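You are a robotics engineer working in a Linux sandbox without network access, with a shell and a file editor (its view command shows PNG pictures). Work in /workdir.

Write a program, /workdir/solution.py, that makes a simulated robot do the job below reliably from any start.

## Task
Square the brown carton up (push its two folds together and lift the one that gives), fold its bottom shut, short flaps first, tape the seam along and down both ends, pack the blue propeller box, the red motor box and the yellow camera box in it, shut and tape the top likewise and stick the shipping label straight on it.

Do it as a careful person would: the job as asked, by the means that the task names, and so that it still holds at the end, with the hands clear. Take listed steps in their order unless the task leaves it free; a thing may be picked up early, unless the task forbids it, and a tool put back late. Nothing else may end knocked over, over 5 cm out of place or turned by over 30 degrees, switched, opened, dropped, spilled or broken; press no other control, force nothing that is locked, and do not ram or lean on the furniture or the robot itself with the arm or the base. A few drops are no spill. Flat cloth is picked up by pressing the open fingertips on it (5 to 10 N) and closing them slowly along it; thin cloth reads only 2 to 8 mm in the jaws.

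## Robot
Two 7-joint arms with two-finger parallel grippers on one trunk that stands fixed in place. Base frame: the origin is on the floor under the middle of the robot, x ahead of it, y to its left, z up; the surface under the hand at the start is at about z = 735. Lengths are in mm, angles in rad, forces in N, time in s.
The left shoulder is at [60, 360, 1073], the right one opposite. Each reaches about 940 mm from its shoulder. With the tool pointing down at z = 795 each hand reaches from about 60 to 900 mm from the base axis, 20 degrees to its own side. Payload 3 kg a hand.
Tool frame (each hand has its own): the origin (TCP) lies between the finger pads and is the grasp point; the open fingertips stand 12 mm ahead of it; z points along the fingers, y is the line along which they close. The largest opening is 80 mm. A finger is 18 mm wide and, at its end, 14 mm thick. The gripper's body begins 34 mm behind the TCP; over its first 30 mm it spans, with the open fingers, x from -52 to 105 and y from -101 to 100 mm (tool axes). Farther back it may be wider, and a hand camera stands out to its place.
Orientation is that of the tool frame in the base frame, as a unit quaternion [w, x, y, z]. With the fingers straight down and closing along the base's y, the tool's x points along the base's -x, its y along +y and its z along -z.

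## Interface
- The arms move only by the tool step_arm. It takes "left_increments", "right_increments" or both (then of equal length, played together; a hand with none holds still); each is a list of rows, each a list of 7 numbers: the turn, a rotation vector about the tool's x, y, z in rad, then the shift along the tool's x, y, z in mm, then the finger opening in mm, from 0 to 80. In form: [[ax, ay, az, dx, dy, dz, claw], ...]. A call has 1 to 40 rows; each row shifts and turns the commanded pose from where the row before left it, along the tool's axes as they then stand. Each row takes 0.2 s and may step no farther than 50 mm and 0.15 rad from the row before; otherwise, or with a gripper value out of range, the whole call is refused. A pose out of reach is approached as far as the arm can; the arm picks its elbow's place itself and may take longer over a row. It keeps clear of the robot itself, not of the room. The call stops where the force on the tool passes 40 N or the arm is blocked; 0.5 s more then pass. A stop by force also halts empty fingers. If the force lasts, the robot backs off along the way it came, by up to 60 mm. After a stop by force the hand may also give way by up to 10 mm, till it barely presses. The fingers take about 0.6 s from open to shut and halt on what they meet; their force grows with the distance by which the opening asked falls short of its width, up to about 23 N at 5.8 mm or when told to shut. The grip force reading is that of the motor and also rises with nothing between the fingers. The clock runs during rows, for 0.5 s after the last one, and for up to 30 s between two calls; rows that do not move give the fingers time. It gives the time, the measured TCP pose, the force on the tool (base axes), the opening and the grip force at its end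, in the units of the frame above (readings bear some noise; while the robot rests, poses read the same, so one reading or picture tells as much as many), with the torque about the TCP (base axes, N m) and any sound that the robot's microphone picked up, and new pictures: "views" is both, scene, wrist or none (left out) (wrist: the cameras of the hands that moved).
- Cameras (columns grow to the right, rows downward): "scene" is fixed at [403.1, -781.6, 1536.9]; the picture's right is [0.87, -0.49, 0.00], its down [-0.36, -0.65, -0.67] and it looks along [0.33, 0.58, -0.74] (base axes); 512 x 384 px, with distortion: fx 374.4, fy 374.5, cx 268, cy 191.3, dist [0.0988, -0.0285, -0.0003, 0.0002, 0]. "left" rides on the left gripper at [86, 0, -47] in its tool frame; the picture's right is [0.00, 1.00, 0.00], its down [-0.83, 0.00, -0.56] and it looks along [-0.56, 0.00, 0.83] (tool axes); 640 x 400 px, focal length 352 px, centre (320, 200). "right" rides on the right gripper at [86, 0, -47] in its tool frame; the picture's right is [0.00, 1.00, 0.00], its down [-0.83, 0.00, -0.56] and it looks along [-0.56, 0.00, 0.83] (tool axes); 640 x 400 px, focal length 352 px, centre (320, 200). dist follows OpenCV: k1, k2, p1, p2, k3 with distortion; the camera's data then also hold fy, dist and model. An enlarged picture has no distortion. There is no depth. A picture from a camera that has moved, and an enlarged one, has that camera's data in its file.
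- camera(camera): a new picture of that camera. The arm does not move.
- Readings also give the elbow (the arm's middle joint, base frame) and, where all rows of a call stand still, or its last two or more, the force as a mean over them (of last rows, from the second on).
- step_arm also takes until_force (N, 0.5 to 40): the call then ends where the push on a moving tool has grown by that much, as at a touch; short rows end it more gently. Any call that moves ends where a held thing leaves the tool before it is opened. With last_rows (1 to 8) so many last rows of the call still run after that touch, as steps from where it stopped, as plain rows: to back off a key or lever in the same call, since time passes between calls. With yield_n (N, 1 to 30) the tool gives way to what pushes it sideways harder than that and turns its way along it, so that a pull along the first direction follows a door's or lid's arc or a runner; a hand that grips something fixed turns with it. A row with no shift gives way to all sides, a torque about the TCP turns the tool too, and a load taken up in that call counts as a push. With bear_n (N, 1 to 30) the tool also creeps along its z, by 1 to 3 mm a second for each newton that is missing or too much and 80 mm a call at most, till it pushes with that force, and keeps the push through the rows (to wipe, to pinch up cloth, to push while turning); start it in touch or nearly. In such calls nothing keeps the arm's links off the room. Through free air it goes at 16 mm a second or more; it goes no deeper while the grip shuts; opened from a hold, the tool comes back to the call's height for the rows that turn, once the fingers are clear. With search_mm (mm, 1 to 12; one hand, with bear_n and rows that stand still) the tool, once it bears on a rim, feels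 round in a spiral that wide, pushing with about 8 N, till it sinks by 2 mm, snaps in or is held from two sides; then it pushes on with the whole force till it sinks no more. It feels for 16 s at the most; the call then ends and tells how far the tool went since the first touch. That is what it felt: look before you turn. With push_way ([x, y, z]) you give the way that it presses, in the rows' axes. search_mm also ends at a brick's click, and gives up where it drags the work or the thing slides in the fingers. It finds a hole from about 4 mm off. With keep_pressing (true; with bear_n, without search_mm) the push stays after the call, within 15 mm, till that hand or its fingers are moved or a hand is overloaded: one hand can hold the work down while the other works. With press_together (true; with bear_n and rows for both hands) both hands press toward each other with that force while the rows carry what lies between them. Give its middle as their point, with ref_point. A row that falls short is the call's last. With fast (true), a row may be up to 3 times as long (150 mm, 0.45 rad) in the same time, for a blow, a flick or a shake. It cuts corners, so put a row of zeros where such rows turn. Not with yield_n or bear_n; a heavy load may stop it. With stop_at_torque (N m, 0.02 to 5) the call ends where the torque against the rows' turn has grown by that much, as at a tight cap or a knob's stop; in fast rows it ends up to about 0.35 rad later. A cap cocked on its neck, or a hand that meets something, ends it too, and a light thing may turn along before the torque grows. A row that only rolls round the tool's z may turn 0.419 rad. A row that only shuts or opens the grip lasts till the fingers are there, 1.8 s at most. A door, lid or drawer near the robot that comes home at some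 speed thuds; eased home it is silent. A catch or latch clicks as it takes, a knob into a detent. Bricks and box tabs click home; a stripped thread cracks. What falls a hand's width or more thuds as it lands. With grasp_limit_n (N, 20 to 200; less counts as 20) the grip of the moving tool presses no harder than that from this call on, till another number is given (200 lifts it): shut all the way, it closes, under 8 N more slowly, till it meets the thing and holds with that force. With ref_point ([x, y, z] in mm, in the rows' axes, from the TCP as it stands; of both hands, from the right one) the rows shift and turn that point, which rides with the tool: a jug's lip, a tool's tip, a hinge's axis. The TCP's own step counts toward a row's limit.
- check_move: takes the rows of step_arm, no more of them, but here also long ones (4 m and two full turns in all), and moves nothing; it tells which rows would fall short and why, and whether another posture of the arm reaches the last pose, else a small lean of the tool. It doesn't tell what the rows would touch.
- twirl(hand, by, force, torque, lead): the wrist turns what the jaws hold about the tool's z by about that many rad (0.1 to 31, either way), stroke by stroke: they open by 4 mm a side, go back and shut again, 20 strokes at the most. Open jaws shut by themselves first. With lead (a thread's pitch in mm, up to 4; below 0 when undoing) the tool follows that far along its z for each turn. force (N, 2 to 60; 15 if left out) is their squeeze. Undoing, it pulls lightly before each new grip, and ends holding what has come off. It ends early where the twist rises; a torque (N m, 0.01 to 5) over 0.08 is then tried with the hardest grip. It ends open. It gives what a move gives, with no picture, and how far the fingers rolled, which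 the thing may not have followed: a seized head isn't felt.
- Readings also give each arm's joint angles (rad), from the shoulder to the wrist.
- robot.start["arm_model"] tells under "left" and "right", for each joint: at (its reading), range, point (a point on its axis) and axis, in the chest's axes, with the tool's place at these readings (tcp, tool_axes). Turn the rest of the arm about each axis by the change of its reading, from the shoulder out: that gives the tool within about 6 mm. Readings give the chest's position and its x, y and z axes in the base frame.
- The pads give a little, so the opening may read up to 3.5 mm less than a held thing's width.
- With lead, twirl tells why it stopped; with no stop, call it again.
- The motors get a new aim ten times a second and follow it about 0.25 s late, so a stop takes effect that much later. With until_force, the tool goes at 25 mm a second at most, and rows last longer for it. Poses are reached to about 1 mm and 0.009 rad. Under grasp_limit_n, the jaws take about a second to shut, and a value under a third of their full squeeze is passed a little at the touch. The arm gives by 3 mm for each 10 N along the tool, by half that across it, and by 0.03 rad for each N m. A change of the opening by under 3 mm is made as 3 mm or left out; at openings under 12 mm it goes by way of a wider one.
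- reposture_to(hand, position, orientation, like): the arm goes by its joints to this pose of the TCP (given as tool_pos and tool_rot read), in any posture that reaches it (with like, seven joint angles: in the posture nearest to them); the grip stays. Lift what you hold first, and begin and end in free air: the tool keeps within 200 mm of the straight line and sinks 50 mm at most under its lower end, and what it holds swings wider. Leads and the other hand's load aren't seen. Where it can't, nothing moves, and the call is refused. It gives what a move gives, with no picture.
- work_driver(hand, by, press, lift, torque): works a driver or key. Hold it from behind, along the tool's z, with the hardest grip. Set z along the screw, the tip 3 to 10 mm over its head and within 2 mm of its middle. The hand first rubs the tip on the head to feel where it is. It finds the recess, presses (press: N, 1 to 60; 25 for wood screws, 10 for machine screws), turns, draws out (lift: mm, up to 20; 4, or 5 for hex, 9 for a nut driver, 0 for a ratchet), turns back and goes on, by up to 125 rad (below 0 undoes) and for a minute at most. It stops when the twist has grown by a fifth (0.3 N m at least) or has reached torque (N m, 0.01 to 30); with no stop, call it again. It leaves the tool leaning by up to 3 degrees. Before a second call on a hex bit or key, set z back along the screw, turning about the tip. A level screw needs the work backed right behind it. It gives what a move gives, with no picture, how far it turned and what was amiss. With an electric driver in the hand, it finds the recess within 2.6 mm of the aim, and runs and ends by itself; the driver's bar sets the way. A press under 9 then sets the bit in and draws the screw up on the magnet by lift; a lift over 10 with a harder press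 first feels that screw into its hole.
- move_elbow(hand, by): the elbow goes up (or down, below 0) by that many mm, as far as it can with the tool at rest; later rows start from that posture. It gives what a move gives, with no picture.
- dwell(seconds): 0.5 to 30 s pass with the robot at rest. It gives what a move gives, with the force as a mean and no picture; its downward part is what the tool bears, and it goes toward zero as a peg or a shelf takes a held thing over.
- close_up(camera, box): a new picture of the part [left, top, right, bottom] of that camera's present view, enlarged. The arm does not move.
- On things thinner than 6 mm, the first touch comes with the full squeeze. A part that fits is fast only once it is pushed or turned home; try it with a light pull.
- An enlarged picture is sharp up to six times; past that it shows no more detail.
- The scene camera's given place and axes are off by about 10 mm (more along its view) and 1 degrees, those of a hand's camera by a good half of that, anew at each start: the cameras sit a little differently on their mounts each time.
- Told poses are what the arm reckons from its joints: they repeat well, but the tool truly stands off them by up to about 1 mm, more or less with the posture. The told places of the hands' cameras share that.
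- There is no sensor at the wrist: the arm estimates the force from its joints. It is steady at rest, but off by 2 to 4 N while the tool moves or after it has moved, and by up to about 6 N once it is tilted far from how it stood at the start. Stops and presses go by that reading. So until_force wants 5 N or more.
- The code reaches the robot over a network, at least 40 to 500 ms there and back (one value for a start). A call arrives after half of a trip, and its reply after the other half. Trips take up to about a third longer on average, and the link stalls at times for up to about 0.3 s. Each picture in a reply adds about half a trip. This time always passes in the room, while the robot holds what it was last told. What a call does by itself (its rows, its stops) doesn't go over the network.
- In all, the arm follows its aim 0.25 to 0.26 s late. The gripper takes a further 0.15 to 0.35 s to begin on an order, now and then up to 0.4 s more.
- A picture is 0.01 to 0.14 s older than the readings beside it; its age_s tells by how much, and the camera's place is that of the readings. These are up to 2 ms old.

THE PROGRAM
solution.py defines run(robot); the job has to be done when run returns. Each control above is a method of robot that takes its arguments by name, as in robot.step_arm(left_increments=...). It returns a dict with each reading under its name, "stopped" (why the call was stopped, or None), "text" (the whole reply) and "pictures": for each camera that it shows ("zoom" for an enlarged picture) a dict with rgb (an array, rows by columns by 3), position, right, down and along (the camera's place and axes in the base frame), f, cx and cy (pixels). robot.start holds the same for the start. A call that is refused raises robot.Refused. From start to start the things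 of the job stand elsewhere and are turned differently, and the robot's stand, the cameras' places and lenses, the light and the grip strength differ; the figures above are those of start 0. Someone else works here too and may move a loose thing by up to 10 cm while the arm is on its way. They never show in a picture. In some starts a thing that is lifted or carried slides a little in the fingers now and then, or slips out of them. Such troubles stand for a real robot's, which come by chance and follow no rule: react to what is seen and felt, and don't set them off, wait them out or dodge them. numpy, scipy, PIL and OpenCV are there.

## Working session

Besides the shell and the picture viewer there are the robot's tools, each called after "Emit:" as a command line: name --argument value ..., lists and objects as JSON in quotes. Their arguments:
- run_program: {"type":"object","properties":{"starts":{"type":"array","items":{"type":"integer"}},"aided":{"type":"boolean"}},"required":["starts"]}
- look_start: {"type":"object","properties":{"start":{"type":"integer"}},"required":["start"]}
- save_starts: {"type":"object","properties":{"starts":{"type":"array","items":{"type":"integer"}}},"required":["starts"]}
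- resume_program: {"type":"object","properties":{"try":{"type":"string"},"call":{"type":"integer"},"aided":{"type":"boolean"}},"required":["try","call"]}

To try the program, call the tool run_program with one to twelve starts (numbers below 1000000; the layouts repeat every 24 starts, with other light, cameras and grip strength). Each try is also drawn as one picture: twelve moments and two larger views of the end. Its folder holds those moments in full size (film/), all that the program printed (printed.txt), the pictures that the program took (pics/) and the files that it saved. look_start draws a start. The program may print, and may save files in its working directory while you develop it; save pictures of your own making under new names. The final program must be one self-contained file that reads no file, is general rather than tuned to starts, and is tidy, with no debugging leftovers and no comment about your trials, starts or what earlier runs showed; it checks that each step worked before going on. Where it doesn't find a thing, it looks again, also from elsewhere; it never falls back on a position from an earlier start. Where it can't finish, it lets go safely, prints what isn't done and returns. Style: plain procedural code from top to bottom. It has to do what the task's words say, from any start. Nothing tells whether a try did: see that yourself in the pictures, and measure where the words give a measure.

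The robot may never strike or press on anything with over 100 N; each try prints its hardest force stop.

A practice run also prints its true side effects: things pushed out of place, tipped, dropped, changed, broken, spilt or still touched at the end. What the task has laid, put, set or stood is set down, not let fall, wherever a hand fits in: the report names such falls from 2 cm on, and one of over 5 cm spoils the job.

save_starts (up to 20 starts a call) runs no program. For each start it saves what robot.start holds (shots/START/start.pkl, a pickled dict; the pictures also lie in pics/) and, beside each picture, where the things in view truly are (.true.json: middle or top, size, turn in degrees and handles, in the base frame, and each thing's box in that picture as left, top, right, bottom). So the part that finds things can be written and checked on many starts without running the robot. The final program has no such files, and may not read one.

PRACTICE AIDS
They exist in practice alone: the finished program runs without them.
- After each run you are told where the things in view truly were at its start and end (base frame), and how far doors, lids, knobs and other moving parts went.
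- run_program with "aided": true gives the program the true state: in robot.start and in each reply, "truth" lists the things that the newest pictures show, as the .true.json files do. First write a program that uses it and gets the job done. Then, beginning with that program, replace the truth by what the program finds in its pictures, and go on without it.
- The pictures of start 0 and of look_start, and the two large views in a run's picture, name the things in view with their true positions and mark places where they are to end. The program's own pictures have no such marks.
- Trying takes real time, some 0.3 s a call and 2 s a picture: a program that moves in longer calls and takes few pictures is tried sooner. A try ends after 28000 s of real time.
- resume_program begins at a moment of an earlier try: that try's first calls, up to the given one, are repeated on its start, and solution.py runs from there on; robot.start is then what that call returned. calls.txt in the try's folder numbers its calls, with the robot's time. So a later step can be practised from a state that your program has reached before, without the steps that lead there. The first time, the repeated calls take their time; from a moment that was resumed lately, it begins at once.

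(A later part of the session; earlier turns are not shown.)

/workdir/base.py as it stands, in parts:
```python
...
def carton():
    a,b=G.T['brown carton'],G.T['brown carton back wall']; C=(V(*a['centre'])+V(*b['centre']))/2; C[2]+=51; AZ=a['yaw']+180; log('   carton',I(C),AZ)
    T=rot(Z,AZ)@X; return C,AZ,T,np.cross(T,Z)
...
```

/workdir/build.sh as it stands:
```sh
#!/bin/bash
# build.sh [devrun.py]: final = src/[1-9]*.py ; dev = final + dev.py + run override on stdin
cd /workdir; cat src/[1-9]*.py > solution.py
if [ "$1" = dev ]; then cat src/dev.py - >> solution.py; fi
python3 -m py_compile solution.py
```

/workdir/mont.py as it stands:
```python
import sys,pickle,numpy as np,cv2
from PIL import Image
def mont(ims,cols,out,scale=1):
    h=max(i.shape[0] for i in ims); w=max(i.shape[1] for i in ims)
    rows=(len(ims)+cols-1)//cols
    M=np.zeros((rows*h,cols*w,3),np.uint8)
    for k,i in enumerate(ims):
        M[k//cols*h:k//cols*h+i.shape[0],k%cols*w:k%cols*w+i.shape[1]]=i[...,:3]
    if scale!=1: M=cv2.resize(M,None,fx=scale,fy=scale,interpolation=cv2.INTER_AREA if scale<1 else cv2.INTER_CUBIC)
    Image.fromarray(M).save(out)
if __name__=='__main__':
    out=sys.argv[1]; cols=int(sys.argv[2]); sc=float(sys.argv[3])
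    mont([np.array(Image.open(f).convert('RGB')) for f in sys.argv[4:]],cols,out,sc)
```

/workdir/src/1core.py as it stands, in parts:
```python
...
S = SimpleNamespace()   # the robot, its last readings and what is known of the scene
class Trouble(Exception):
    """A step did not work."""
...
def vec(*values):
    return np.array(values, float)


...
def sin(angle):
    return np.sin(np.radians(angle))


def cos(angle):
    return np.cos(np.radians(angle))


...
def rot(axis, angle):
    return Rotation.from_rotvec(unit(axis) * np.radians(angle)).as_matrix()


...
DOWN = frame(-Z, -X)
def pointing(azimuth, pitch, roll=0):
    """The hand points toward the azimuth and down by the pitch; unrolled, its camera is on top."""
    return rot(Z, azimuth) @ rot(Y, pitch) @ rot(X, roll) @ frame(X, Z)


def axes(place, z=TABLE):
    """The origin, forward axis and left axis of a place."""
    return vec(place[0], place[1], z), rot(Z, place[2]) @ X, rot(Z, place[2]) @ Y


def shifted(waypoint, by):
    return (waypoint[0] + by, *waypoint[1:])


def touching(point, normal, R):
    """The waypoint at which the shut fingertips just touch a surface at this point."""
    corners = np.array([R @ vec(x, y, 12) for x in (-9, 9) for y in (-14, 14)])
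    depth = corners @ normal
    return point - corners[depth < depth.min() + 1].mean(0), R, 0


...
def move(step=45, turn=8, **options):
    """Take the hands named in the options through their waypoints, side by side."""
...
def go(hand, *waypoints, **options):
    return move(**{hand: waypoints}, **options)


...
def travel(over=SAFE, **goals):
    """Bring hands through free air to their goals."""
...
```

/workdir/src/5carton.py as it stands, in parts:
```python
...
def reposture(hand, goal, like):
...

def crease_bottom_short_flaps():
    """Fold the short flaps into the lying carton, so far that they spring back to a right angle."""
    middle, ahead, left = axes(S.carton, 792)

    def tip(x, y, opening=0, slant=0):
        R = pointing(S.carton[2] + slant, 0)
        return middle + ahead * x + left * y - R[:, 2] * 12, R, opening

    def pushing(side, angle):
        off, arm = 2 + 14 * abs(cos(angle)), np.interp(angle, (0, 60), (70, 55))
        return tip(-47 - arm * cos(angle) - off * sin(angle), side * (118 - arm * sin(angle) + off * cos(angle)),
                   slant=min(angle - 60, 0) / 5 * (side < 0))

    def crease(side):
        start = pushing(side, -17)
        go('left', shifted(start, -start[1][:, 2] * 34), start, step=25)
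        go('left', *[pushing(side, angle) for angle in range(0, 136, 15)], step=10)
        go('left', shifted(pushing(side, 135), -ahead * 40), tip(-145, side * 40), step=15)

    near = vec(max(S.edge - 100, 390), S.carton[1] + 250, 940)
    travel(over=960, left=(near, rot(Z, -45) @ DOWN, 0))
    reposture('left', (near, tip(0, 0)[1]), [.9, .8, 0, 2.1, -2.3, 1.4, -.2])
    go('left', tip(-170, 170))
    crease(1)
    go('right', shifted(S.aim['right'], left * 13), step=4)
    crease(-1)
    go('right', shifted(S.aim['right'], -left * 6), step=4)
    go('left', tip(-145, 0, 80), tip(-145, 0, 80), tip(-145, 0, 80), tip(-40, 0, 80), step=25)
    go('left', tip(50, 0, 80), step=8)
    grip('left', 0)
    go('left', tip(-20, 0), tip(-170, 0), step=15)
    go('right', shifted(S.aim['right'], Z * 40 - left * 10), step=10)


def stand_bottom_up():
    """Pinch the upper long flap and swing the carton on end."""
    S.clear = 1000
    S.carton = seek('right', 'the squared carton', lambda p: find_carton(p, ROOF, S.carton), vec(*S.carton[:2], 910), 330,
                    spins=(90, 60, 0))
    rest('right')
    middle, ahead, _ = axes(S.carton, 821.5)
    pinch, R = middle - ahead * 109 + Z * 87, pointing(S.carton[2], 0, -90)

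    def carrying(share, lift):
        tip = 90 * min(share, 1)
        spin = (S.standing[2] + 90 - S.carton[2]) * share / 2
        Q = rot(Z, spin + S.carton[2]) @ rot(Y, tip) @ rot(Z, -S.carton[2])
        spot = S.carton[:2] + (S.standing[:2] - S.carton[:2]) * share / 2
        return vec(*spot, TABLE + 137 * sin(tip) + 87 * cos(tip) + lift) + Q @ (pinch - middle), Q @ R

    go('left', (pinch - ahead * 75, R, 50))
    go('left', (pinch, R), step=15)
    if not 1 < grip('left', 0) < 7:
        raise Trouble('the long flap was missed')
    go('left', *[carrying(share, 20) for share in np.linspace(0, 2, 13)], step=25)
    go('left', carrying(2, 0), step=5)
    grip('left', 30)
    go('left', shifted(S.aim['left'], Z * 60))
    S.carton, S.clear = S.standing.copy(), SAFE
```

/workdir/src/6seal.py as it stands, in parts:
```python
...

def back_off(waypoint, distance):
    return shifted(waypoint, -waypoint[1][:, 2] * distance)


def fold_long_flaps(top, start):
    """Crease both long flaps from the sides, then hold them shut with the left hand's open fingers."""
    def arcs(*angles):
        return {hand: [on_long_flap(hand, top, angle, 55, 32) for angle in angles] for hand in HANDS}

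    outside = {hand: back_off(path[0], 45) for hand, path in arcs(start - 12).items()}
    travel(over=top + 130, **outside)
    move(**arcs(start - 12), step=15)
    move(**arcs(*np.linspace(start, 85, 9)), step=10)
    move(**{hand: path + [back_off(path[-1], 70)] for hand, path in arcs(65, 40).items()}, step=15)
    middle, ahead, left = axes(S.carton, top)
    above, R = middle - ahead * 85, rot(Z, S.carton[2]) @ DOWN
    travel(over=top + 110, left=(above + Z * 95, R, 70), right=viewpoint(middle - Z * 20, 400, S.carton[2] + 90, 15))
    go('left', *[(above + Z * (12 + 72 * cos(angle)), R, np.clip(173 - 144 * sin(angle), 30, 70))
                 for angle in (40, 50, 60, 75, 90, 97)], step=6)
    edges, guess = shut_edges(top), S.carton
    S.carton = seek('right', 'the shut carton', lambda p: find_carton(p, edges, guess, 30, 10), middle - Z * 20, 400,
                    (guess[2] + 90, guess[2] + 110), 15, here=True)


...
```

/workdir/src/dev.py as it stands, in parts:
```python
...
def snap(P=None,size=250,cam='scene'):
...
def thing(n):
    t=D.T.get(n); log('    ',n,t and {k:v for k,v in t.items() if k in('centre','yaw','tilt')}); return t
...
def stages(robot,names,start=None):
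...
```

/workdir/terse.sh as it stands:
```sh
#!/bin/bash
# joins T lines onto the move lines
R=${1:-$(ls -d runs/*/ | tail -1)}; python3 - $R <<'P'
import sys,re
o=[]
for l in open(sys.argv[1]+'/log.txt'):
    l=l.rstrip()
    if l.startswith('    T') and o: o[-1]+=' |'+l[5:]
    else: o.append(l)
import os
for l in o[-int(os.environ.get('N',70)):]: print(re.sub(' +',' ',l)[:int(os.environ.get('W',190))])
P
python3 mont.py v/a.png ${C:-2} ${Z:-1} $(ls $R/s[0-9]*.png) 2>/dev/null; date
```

Emit:
resume_program --try "044_start19" --call 66 --aided true

```text
start 19: the program ran to its end; ended at 266 s after 32 calls; force stops 1, the hardest at 43 N; side effects: order carton back bottom is still touched; order carton front bottom is still touched; picture: runs/045_start19/film.png
truly, at the start (base frame, mm): brown carton middle [684.0, -137.0, 737.0], turned -121.0 degrees; blue propeller box middle [490.0, 69.0, 750.0], turned 89.0 degrees; brown carton inside top [646.0, -114.0, 823.0], turned -121.0 degrees; red motor box middle [598.0, 295.0, 752.0], turned -165.0 degrees; yellow camera box middle [572.0, 103.0, 752.0], turned -160.0 degrees; shipping label middle [752.0, 120.0, 810.0], turned -97.0 degrees; brown carton back bottom flap middle [515.0, -233.0, 747.0], turned to 0.0 degrees (shut 90.0, open 0.0); brown carton right bottom flap middle [500.0, -265.0, 740.0], turned to -0.0 degrees (shut 90.0, open 0.0); brown carton back wall middle [596.0, -282.0, 747.0], turned to 178.0 degrees (shut 90.0, open 0.0); label feeder middle [778.0, 117.0, 772.0], turned -97.0 degrees; brown carton right wall middle [577.0, -312.0, 740.0], turned to 2.0 degrees (shut 90.0, open 0.0); brown carton front bottom flap middle [604.0, -88.0, 737.0],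 turned to 0.0 degrees (shut 90.0, open 0.0); brown carton left bottom flap middle [625.0, -60.0, 744.0], turned to 0.0 degrees (shut 90.0, open 0.0); brown carton left wall middle [702.0, -107.0, 744.0], turned to 2.0 degrees (shut 90.0, open 0.0); brown carton back top flap middle [676.0, -331.0, 747.0], turned to 0.0 degrees (shut 90.0, open 0.0); brown carton right top flap middle [654.0, -359.0, 740.0], turned to -0.0 degrees (shut 90.0, open 0.0)
truly, at the end (base frame, mm): brown carton middle [612.0, -214.0, 871.0], turned -5.0 degrees; blue propeller box middle [564.0, 403.0, 750.0], turned 180.0 degrees; brown carton inside top [620.0, -128.0, 916.0], turned -5.0 degrees; red motor box middle [598.0, 295.0, 752.0], turned -165.0 degrees; shipping label middle [752.0, 120.0, 810.0], turned -97.0 degrees; brown carton front bottom flap middle [614.0, -198.0, 962.0], turned to 22.0 degrees (shut 90.0, open 0.0); brown carton back bottom flap middle [625.0, -61.0, 961.0], turned to 26.9 degrees (shut 90.0, open 0.0); brown carton back wall middle [627.0, -41.0, 871.0], turned to 89.9 degrees (shut 90.0, open 0.0); brown carton right bottom flap middle [698.0, -135.0, 923.0], turned to 84.2 degrees (shut 90.0, open 0.0); brown carton left bottom flap middle [541.0, -121.0, 921.0], turned to 85.9 degrees (shut 90.0, open 0.0); brown carton right wall middle [741.0, -138.0, 871.0], turned to 90.1 degrees (shut 90.0, open 0.0); brown carton left wall middle [498.0, -117.0, 871.0], turned to 90.1 degrees (shut 90.0, open 0.0); brown carton back top flap middle [627.0, -42.0, 778.0], turned to 1.4 degrees (shut 90.0, open 0.0); brown carton front top flap middle [612.0, -213.0, 778.0], turned to 1.4 degrees (shut 90.0, open 0.0); brown carton right top flap middle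 [741.0, -138.0, 782.0], turned to -0.0 degrees (shut 90.0, open 0.0); brown carton left top flap middle [498.0, -117.0, 782.0], turned to 0.0 degrees (shut 90.0, open 0.0)
truly, parts that move: brown carton back bottom flap turns from 90 (shut) to 0 (open) degrees: 0 at the start, -2.8 to 27.6 on the way, 26.9 at the end; brown carton right bottom flap turns from 90 (shut) to 0 (open) degrees: -0 at the start, -0 to 148.1 on the way, 84.2 at the end; brown carton back wall turns from 90 (shut) to 0 (open) degrees: 178 at the start, 87.1 to 178 on the way, 89.9 at the end; brown carton right wall turns from 90 (shut) to 0 (open) degrees: 2 at the start, 2 to 92.9 on the way, 90.1 at the end; brown carton front bottom flap turns from 90 (shut) to 0 (open) degrees: 0 at the start, 0 to 22 on the way, 22 at the end; brown carton left bottom flap turns from 90 (shut) to 0 (open) degrees: 0 at the start, 0 to 154.5 on the way, 85.9 at the end; brown carton left wall turns from 90 (shut) to 0 (open) degrees: 2 at the start, 2 to 92.9 on the way, 90.1 at the end; brown carton back top flap turns from 90 (shut) to 0 (open) degrees: 0 at the start, -0.4 to 1.4 on the way, 1.4 at the end
```

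```bash
cd /workdir; ./terse.sh
```

```text
#67 l(390,157,942) e(0,0,2) F(2,1,1) g0
#68 l(390,157,940) e(0,0,0) F(-1,-2,-1) g0 j4!0.05
#69 l(367,81,792) e(0,0,0) F(-1,-1,-2) g0
#70 l(429,64,792) e(1,1,0) F(-2,-2,-2) g0
#71 l(518,-25,792) e(-2,-4,0) F(-4,-8,-3) g0
#72 l(391,-50,791) e(1,0,-1) F(-2,-2,-1) g0
#73 r(551,-106,924) e(5,1,12) F(6,-4,20) g80
#74 l(424,-242,792) e(1,-1,0) F(-1,-1,-1) g0
#75 l(516,-162,791) e(0,1,-1) F(-5,2,1) g0
#76 l(391,-130,792) e(2,0,0) F(-1,-2,-2) g0
#77 r(550,-111,924) e(5,1,12) F(4,-1,20) g80
#78 l(495,-92,792) e(1,0,0) F(-3,-2,-3) g80
#79 l(582,-94,791) e(-3,-1,-1) F(-9,-1,0) g80
#80 l(584,-94,791) e(-1,0,-1) F(-6,-2,0) g0
#81 l(366,-89,792) e(2,0,0) F(0,-1,-2) g0
#82 r(547,-123,954) e(1,0,2) F(2,0,0) g80 | (549,-94,737,-91,0) lbF=86 lW=88 rbF=82
 carton est [546.7 -92.7 -1. ] q0.50 true front ([549.0, -94.0, 737.0], -91.0) back [549.0, -101.0, 910.0]
== crease_bottom_short_flaps call 83 t=225
#84 r(547,-169,1152) e(1,0,2) F(1,-1,2) g80
#86 r(420,-480,1091) e(0,0,1) F(1,-1,1) g80
#87 l(365,-99,908) e(2,0,0) F(-1,-1,-1) g50
#88 l(440,-100,908) e(2,0,0) F(-2,-2,-1) g50
#89 l(440,-101,910) e(2,0,1) F(-2,-2,3) g3
#90 l(630,-43,1001) e(2,1,0) F(0,0,0) g3
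#91 l(630,-44,983) e(1,-1,2) F(-2,-1,6) g3
#92 l(630,-44,983) e(2,-1,2) F(-1,-1,1) g30
#93 l(630,-43,1040) e(2,0,0) F(1,0,1) g30 | (608,-217,871,-4,90) lbF=86 lW=88 rbF=82
 carton est [ 622. -130. -4.] q0.62 true front ([608.0, -217.0, 871.0], -4.0) back [627.0, -44.0, 871.0]
== stand_bottom_up call 94 t=255
 q [ 0.01 0.65 0.83 1.44 -0.49 1.27 0.81] [ 0.32 -0.65 -0.57 2.54 -0.36 1.19 -0.01]
#95 l(635,23,997) e(2,0,-1) F(2,2,2) g0 r(612,-283,1000) e(0,0,2) F(0,-1,-1) g0
#96 l(632,-15,973) e(2,0,-1) F(1,2,2) g0 r(614,-244,976) e(0,0,2) F(0,-2,0) g0
#97 l(637,-55,979) e(12,38,36) F(1,6,4) g0 r(621,-209,979) e(2,-41,37) F(0,-5,1) g0 stopped in row 12 (right hand): the force on the tool passed its limit at 43 N (the readin stops so far: 1
FAIL Trouble('a move ended early: stopped in row 12 (right hand): the force on the tool passed its limit at 43 N (the readings are from after the stop); the commanded pose is now the measure
 q [-0.39 0.82 1.06 1.85 0.57 0.49 1.4 ] [ 0.6 0.29 -0.61 2.13 1.34 1.22 0.84]
 snap s01 | (612,-214,871,-5,90) bbF=27 fbF=22 lbF=86 lW=90
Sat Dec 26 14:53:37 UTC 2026
```

View /workdir/v/a.png

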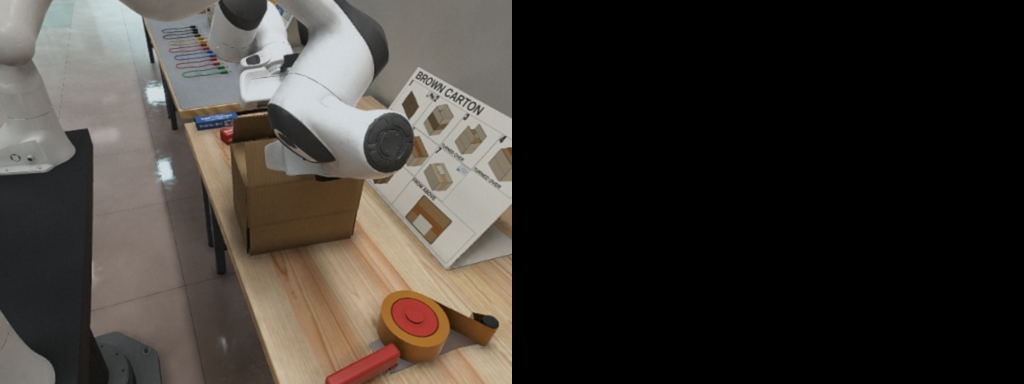

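```bash
cd /workdir; N=40 W=170 ./terse.sh runs/026_*/ | head -24
```

```text
#1 l (689,41,978) e (1,1,0) F (-2,-2,-1) g0
#1 r (614,-240,978) e (-1,-1,1) F (1,1,0) g0 | (612,-177,871,-25,90) lbF=89 lW=88 rbF=94
[0.014, 0.707, 0.356, 1.428, 0.635, 1.244, 1.166] [0.054, 0.098, 0.037, 2.307, 1.302, 0.721, 1.065]
#3 l (661,-21,972) e (3,5,2) F (2,6,1) g0
#3 r (642,-178,972) e (-1,-4,3) F (-3,-7,5) g0 | (617,-179,871,-22,90) bbF=23 fbF=25 lbF=89 lW=88 rbF=94
#5 l (647,-50,966) e (4,6,0) F (2,8,2) g0
#5 r (656,-149,966) e (-1,-5,1) F (-3,-10,3) g0 | (624,-184,871,-17,90) bbF=53 fbF=56 lbF=89 lW=88 rbF=94
#7 l (644,-57,943) e (3,3,3) F (3,2,6) g0
#7 r (659,-142,943) e (-1,-3,3) F (-3,-6,7) g0 | (624,-184,871,-17,90) bbF=81 fbF=82 lbF=90 lW=88 rbF=94
#9 l (643,-58,937) e (1,-1,2) F (-1,0,6) g0
#9 r (660,-141,937) e (-1,0,3) F (-1,-2,8) g0 | (624,-184,871,-17,90) bbF=90 fbF=88 lbF=90 lW=88 rbF=94
#11 l (644,-57,931) e (1,0,7) F (-1,0,13) g0
#11 r (659,-142,931) e (0,0,7) F (0,0,15) g0 | (624,-184,871,-17,90) bbF=90 fbF=90 lbF=90 lW=88 rbF=94
#13 l (644,-56,924) e (2,-1,14) F (-2,-1,25) g0
#13 r (659,-143,924) e (0,-1,14) F (0,1,27) g0 | (624,-184,871,-17,90) bbF=90 fbF=90 lbF=90 lW=88 rbF=94
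 snap s01 | (624,-184,871,-17,90) bbF=90 fbF=90 lbF=91 lW=88 rbF=94
#17 l (680,21,1053) e (0,0,0) F (-2,-4,-2) g0
#17 r (623,-220,1053) e (-1,-1,1) F (0,2,0) g0
 snap s02 | (624,-184,871,-17,90) bbF=49 fbF=49 lbF=91 lW=88 rbF=94
 carton (652,-102,922) 163.0
#20 l (571,-77,1002) e (1,0,-2) F (1,0,0) g70
#20 r (600,-450,950) e (-1,0,1) F (1,0,0) g60
[0.379, 0.475, 0.391, 1.63, -0.204, 1.082, 0.531]
#21 l (571,-77,987) e (0,0,-1) F (1,-2,0) g70 | (624,-184,871,-17,90) bbF=49 fbF=49 lbF=91 lW=88 rbF=94
```

```bash
cd /workdir; python3 - <<'E'
s=open('src/5carton.py').read()
s=s.replace("go('left', tip(50, 0, 80), step=8)","go('left', tip(50, 0, 80), step=8)\n    go('left', *[tip(50, y, 80) for y in (12, 12, 12, 12, -12, -12, -12, -12, 0)], step=4)")
open('src/5carton.py','w').write(s)
s=open('src/6seal.py').read()
s=s.replace("    move(**arcs(*np.linspace(start, 85, 9)), step=10)\n","    if move(**arcs(*np.linspace(start, 85, 9)), step=10, until_force=22):\n        raise Trouble('the long flaps jammed')\n")
open('src/6seal.py','w').write(s)
E
./build.sh dev <<'E'
def sn(): snap([*S.carton[:2],880],230)
def run(robot): stages(robot,[choose_work_place,'crease_bottom_short_flaps','stand_bottom_up',joints,'shut_bottom',sn,'take_gun',joints,'tape_bottom',sn,'put_gun_back',lambda:thing('red tape gun')],'/workdir/runs/044_start19/mark_true_up.pkl')
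E
```

```text
(no output)
```

Emit:
resume_program --try "044_start19" --call 66 --aided true

```text
start 19: the program ran to its end; ended at 215 s after 13 calls; force stops 1, the hardest at 40 N; side effects: order carton right bottom is still touched; picture: runs/046_start19/film.png
truly, at the start (base frame, mm): brown carton middle [684.0, -137.0, 737.0], turned -121.0 degrees; blue propeller box middle [490.0, 69.0, 750.0], turned 89.0 degrees; brown carton inside top [646.0, -114.0, 823.0], turned -121.0 degrees; red motor box middle [598.0, 295.0, 752.0], turned -165.0 degrees; yellow camera box middle [572.0, 103.0, 752.0], turned -160.0 degrees; shipping label middle [752.0, 120.0, 810.0], turned -97.0 degrees; brown carton back bottom flap middle [515.0, -233.0, 747.0], turned to 0.0 degrees (shut 90.0, open 0.0); brown carton right bottom flap middle [500.0, -265.0, 740.0], turned to -0.0 degrees (shut 90.0, open 0.0); brown carton back wall middle [596.0, -282.0, 747.0], turned to 178.0 degrees (shut 90.0, open 0.0); label feeder middle [778.0, 117.0, 772.0], turned -97.0 degrees; brown carton right wall middle [577.0, -312.0, 740.0], turned to 2.0 degrees (shut 90.0, open 0.0); brown carton front bottom flap middle [604.0, -88.0, 737.0], turned to 0.0 degrees (shut 90.0, open 0.0); brown carton left bottom flap middle [625.0, -60.0, 744.0], turned to 0.0 degrees (shut 90.0, open 0.0); brown carton left wall middle [702.0, -107.0, 744.0], turned to 2.0 degrees (shut 90.0, open 0.0); brown carton back top flap middle [676.0, -331.0, 747.0], turned to 0.0 degrees (shut 90.0, open 0.0); brown carton right top flap middle [654.0, -359.0, 740.0], turned to -0.0 degrees (shut 90.0, open 0.0)
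truly, at the end (base frame, mm): brown carton middle [571.0, -96.0, 737.0], turned -93.0 degrees; blue propeller box middle [564.0, 403.0, 750.0], turned 180.0 degrees; red motor box middle [598.0, 295.0, 752.0], turned -165.0 degrees; yellow camera box middle [729.0, 266.0, 752.0], turned -180.0 degrees; shipping label middle [752.0, 120.0, 810.0], turned -97.0 degrees; brown carton back wall middle [571.0, -104.0, 911.0], turned to 92.7 degrees (shut 90.0, open 0.0); brown carton front bottom flap middle [477.0, -92.0, 737.0], turned to -0.8 degrees (shut 90.0, open 0.0); brown carton back bottom flap middle [477.0, -100.0, 912.0], turned to -1.1 degrees (shut 90.0, open 0.0); brown carton left bottom flap middle [512.0, -16.0, 822.0], turned to 68.1 degrees (shut 90.0, open 0.0); brown carton right bottom flap middle [503.0, -180.0, 826.0], turned to 66.4 degrees (shut 90.0, open 0.0); brown carton back top flap middle [665.0, -108.0, 910.0], turned to 0.0 degrees (shut 90.0, open 0.0); brown carton right wall middle [565.0, -222.0, 824.0], turned to 87.3 degrees (shut 90.0, open 0.0); brown carton left wall middle [576.0, 21.0, 824.0], turned to 87.3 degrees (shut 90.0, open 0.0); brown carton right top flap middle [655.0, -226.0, 823.0], turned to -0.0 degrees (shut 90.0, open 0.0); brown carton front top flap middle [664.0, -101.0, 737.0], turned to 0.5 degrees (shut 90.0, open 0.0); brown carton left top flap middle [666.0, 17.0, 823.0], turned to 0.0 degrees (shut 90.0, open 0.0)
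truly, parts that move: brown carton back bottom flap turns from 90 (shut) to 0 (open) degrees: 0 at the start, -2.3 to 0 on the way, -1.1 at the end; brown carton right bottom flap turns from 90 (shut) to 0 (open) degrees: -0 at the start, -0 to 119.3 on the way, 66.4 at the end; brown carton back wall turns from 90 (shut) to 0 (open) degrees: 178 at the start, 85.9 to 178 on the way, 92.7 at the end; brown carton right wall turns from 90 (shut) to 0 (open) degrees: 2 at the start, 2 to 94.1 on the way, 87.3 at the end; brown carton front bottom flap turns from 90 (shut) to 0 (open) degrees: 0 at the start, -0.8 to 1.9 on the way, -0.8 at the end; brown carton left bottom flap turns from 90 (shut) to 0 (open) degrees: 0 at the start, 0 to 108.9 on the way, 68.1 at the end; brown carton left wall turns from 90 (shut) to 0 (open) degrees: 2 at the start, 2 to 94.1 on the way, 87.3 at the end; brown carton back top flap turns from 90 (shut) to 0 (open) degrees: 0 at the start, 0 to 0 on the way, 0 at the end
```

```bash
cd /workdir; N=200 ./terse.sh | tail -n +12
```

```text
#78 l(477,-94,789) e(-17,-2,-3) F(0,-1,-2) g80 stopped in row 9 (left hand): the force on the tool passed its limit at 40 N (the readings stops so far: 1, the hardest at 40 N
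FAIL Trouble('a move ended early: stopped in row 9 (left hand): the force on the tool passed its limit at 40 N (the readings are from after the stop); the commanded pose is now the measured 
 q [ 0.79 0.87 0.32 2.05 -2.2 1.59 -0.35] [ 0.91 0.22 -0.44 2.22 0.12 0.7 0.4 ]
 snap s01 | (571,-96,737,-93,0) lbF=68 lW=87 rbF=66
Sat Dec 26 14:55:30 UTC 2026
```

```bash
cd /workdir; N=200 ./terse.sh | head -12
```

```text
#67 l(390,158,941) e(0,1,1) F(2,1,1) g0
#68 l(390,157,941) e(0,0,1) F(-2,-2,-1) g0 j4!0.05
#69 l(367,81,791) e(-1,1,-1) F(-1,-2,-1) g0
#70 l(428,63,792) e(0,1,0) F(-3,-1,-2) g0
#71 l(515,-26,792) e(-4,-5,0) F(-7,-8,-1) g0
#72 l(390,-50,791) e(0,-1,-1) F(-1,-1,-1) g0
#73 r(551,-106,925) e(6,0,13) F(6,-3,21) g80
#74 l(422,-240,791) e(-1,0,-1) F(-1,-1,-1) g0
#75 l(516,-162,792) e(-1,1,0) F(-5,3,3) g0
#76 l(389,-130,790) e(0,0,-2) F(-2,-1,-2) g0
#77 r(551,-112,924) e(5,1,13) F(5,-1,22) g80
#78 l(477,-94,789) e(-17,-2,-3) F(0,-1,-2) g80 stopped in row 9 (left hand): the force on the tool passed its limit at 40 N (the readings stops so far: 1, the hardest at 40 N
```

```bash
cd /workdir; python3 - <<'E'
s=open('src/5carton.py').read()
a=s.index('def crease_bottom_short_flaps'); b=s.index('def stand_bottom_up')
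s=s[:a]+'''def crease_bottom_short_flaps():
    """Fold the short flaps into the lying carton, so far that they spring back to a right angle."""
    middle, ahead, left = axes(S.carton, 790)

    def pushing(side, angle):
        """The hand slants round the far flap's tip at first, and toward the end wall at last."""
        slant = np.interp(angle, (-15, 60, 90, 165), (-15 * (side < 0), 0, 0, 30 * side))
        arm, normal = np.interp(angle, (0, 60), (70, 56)), left * side * cos(angle) - ahead * sin(angle)
        point = middle - ahead * (47 + arm * cos(angle)) + left * side * (118 - arm * sin(angle))
        return touching(point + 2 * normal, normal, pointing(S.carton[2] + slant, 0))

    def outside(y):
        return middle - ahead * 160 + left * y, pointing(S.carton[2], 0)

    near = vec(max(S.edge - 100, 390), S.carton[1] + 250, 940)
    travel(over=960, left=(near, rot(Z, -45) @ DOWN, 0))
    reposture('left', (near, outside(0)[1]), [.9, .8, 0, 2.1, -2.3, 1.4, -.2])
    go('left', outside(170))
    for side in (1, -1):
        start = pushing(side, -17)
        go('left', back_off(start, 34), start, step=25)
        if go('left', *[pushing(side, angle) for angle in np.arange(0, 169, 12)], step=8, turn=4, until_force=24):
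            raise Trouble('a short flap jammed')
        go('left', pushing(side, 140), pushing(side, 100), outside(side * 40), step=15)
        go('right', shifted(S.aim['right'], left * 11 if side > 0 else Z * 40 - left * 10), step=8)


'''+s[b:]
open('src/5carton.py','w').write(s)
s=open('src/6seal.py').read()
f='''def back_off(waypoint, distance):
    return shifted(waypoint, -waypoint[1][:, 2] * distance)


'''
s=s.replace(f,''); open('src/6seal.py','w').write(s)
s=open('src/1core.py').read()
s=s.replace('def touching(',f+'def touching('); open('src/1core.py','w').write(s)
E
./build.sh dev <<'E'
def sn(): snap([*S.carton[:2],880],230)
def run(robot): stages(robot,[choose_work_place,'crease_bottom_short_flaps','stand_bottom_up',joints,'shut_bottom',sn,'take_gun',joints,'tape_bottom',sn,'put_gun_back',lambda:thing('red tape gun')],'/workdir/runs/044_start19/mark_true_up.pkl')
E
```

```text
(no output)
```

Emit:
resume_program --try "044_start19" --call 66 --aided true

```text
start 19: the program ran to its end; ended at 196 s after 6 calls; force stops 0; side effects: none; picture: runs/047_start19/film.png
truly, at the start (base frame, mm): brown carton middle [684.0, -137.0, 737.0], turned -121.0 degrees; blue propeller box middle [490.0, 69.0, 750.0], turned 89.0 degrees; brown carton inside top [646.0, -114.0, 823.0], turned -121.0 degrees; red motor box middle [598.0, 295.0, 752.0], turned -165.0 degrees; yellow camera box middle [572.0, 103.0, 752.0], turned -160.0 degrees; shipping label middle [752.0, 120.0, 810.0], turned -97.0 degrees; brown carton back bottom flap middle [515.0, -233.0, 747.0], turned to 0.0 degrees (shut 90.0, open 0.0); brown carton right bottom flap middle [500.0, -265.0, 740.0], turned to -0.0 degrees (shut 90.0, open 0.0); brown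 carton back wall middle [596.0, -282.0, 747.0], turned to 178.0 degrees (shut 90.0, open 0.0); label feeder middle [778.0, 117.0, 772.0], turned -97.0 degrees; brown carton right wall middle [577.0, -312.0, 740.0], turned to 2.0 degrees (shut 90.0, open 0.0); brown carton front bottom flap middle [604.0, -88.0, 737.0], turned to 0.0 degrees (shut 90.0, open 0.0); brown carton left bottom flap middle [625.0, -60.0, 744.0], turned to 0.0 degrees (shut 90.0, open 0.0); brown carton left wall middle [702.0, -107.0, 744.0], turned to 2.0 degrees (shut 90.0, open 0.0); brown carton back top flap middle [676.0, -331.0, 747.0], turned to 0.0 degrees (shut 90.0, open 0.0); brown carton right top flap middle [654.0, -359.0, 740.0], turned to -0.0 degrees (shut 90.0, open 0.0)
truly, at the end (base frame, mm): brown carton middle [598.0, -130.0, 738.0], turned -94.0 degrees; blue propeller box middle [564.0, 403.0, 750.0], turned 180.0 degrees; red motor box middle [598.0, 295.0, 752.0], turned -165.0 degrees; yellow camera box middle [729.0, 266.0, 752.0], turned -180.0 degrees; shipping label middle [752.0, 120.0, 810.0], turned -97.0 degrees; brown carton left bottom flap middle [524.0, -41.0, 823.0], turned to 36.2 degrees (shut 90.0, open 0.0); brown carton back bottom flap middle [508.0, -150.0, 913.0], turned to 0.5 degrees (shut 90.0, open 0.0); brown carton back wall middle [601.0, -156.0, 910.0], turned to 98.8 degrees (shut 90.0, open 0.0); brown carton front bottom flap middle [504.0, -124.0, 738.0], turned to -3.9 degrees (shut 90.0, open 0.0); brown carton left wall middle [608.0, -22.0, 825.0], turned to 81.2 degrees (shut 90.0, open 0.0); brown carton back top flap middle [695.0, -163.0, 907.0], turned to 0.0 degrees (shut 90.0, open 0.0); brown carton right bottom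 flap middle [502.0, -259.0, 827.0], turned to -0.0 degrees (shut 90.0, open 0.0); brown carton right wall middle [591.0, -265.0, 824.0], turned to 81.2 degrees (shut 90.0, open 0.0); brown carton left top flap middle [697.0, -28.0, 822.0], turned to 0.0 degrees (shut 90.0, open 0.0); brown carton right top flap middle [681.0, -271.0, 821.0], turned to -0.0 degrees (shut 90.0, open 0.0); brown carton front top flap middle [691.0, -136.0, 737.0], turned to 1.8 degrees (shut 90.0, open 0.0)
truly, parts that move: brown carton back bottom flap turns from 90 (shut) to 0 (open) degrees: 0 at the start, 0 to 0.5 on the way, 0.5 at the end; brown carton right bottom flap turns from 90 (shut) to 0 (open) degrees: -0 at the start, -0 to -0 on the way, -0 at the end; brown carton back wall turns from 90 (shut) to 0 (open) degrees: 178 at the start, 92.5 to 178 on the way, 98.8 at the end; brown carton right wall turns from 90 (shut) to 0 (open) degrees: 2 at the start, 2 to 87.5 on the way, 81.2 at the end; brown carton front bottom flap turns from 90 (shut) to 0 (open) degrees: 0 at the start, -3.9 to 0.2 on the way, -3.9 at the end; brown carton left bottom flap turns from 90 (shut) to 0 (open) degrees: 0 at the start, 0 to 36.2 on the way, 36.2 at the end; brown carton left wall turns from 90 (shut) to 0 (open) degrees: 2 at the start, 2 to 87.5 on the way, 81.2 at the end; brown carton back top flap turns from 90 (shut) to 0 (open) degrees: 0 at the start, 0 to 0 on the way, 0 at the end
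```

```bash
cd /workdir; N=200 ./terse.sh | tail -n +4
```

```text
#70 l(424,64,790) e(0,0,0) F(-2,-1,-2) g0
#71 l(484,-35,787) e(-68,-28,-3) F(-1,-2,-1) g0 stopped in row 22 (left hand): the force on the tool changed by as much as was asked; the
FAIL Trouble('a short flap jammed') [('crease_bottom_short_flaps', 837)]
 q [ 0.86 0.79 0.17 2.17 -2.17 1.54 -0.24] [ 0.91 0.21 -0.46 2.24 0.12 0.7 0.4 ]
 snap s01 | (598,-130,738,-94,2) fbF=-4 ftF=2 lbF=36 lW=81
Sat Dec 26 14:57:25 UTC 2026
```

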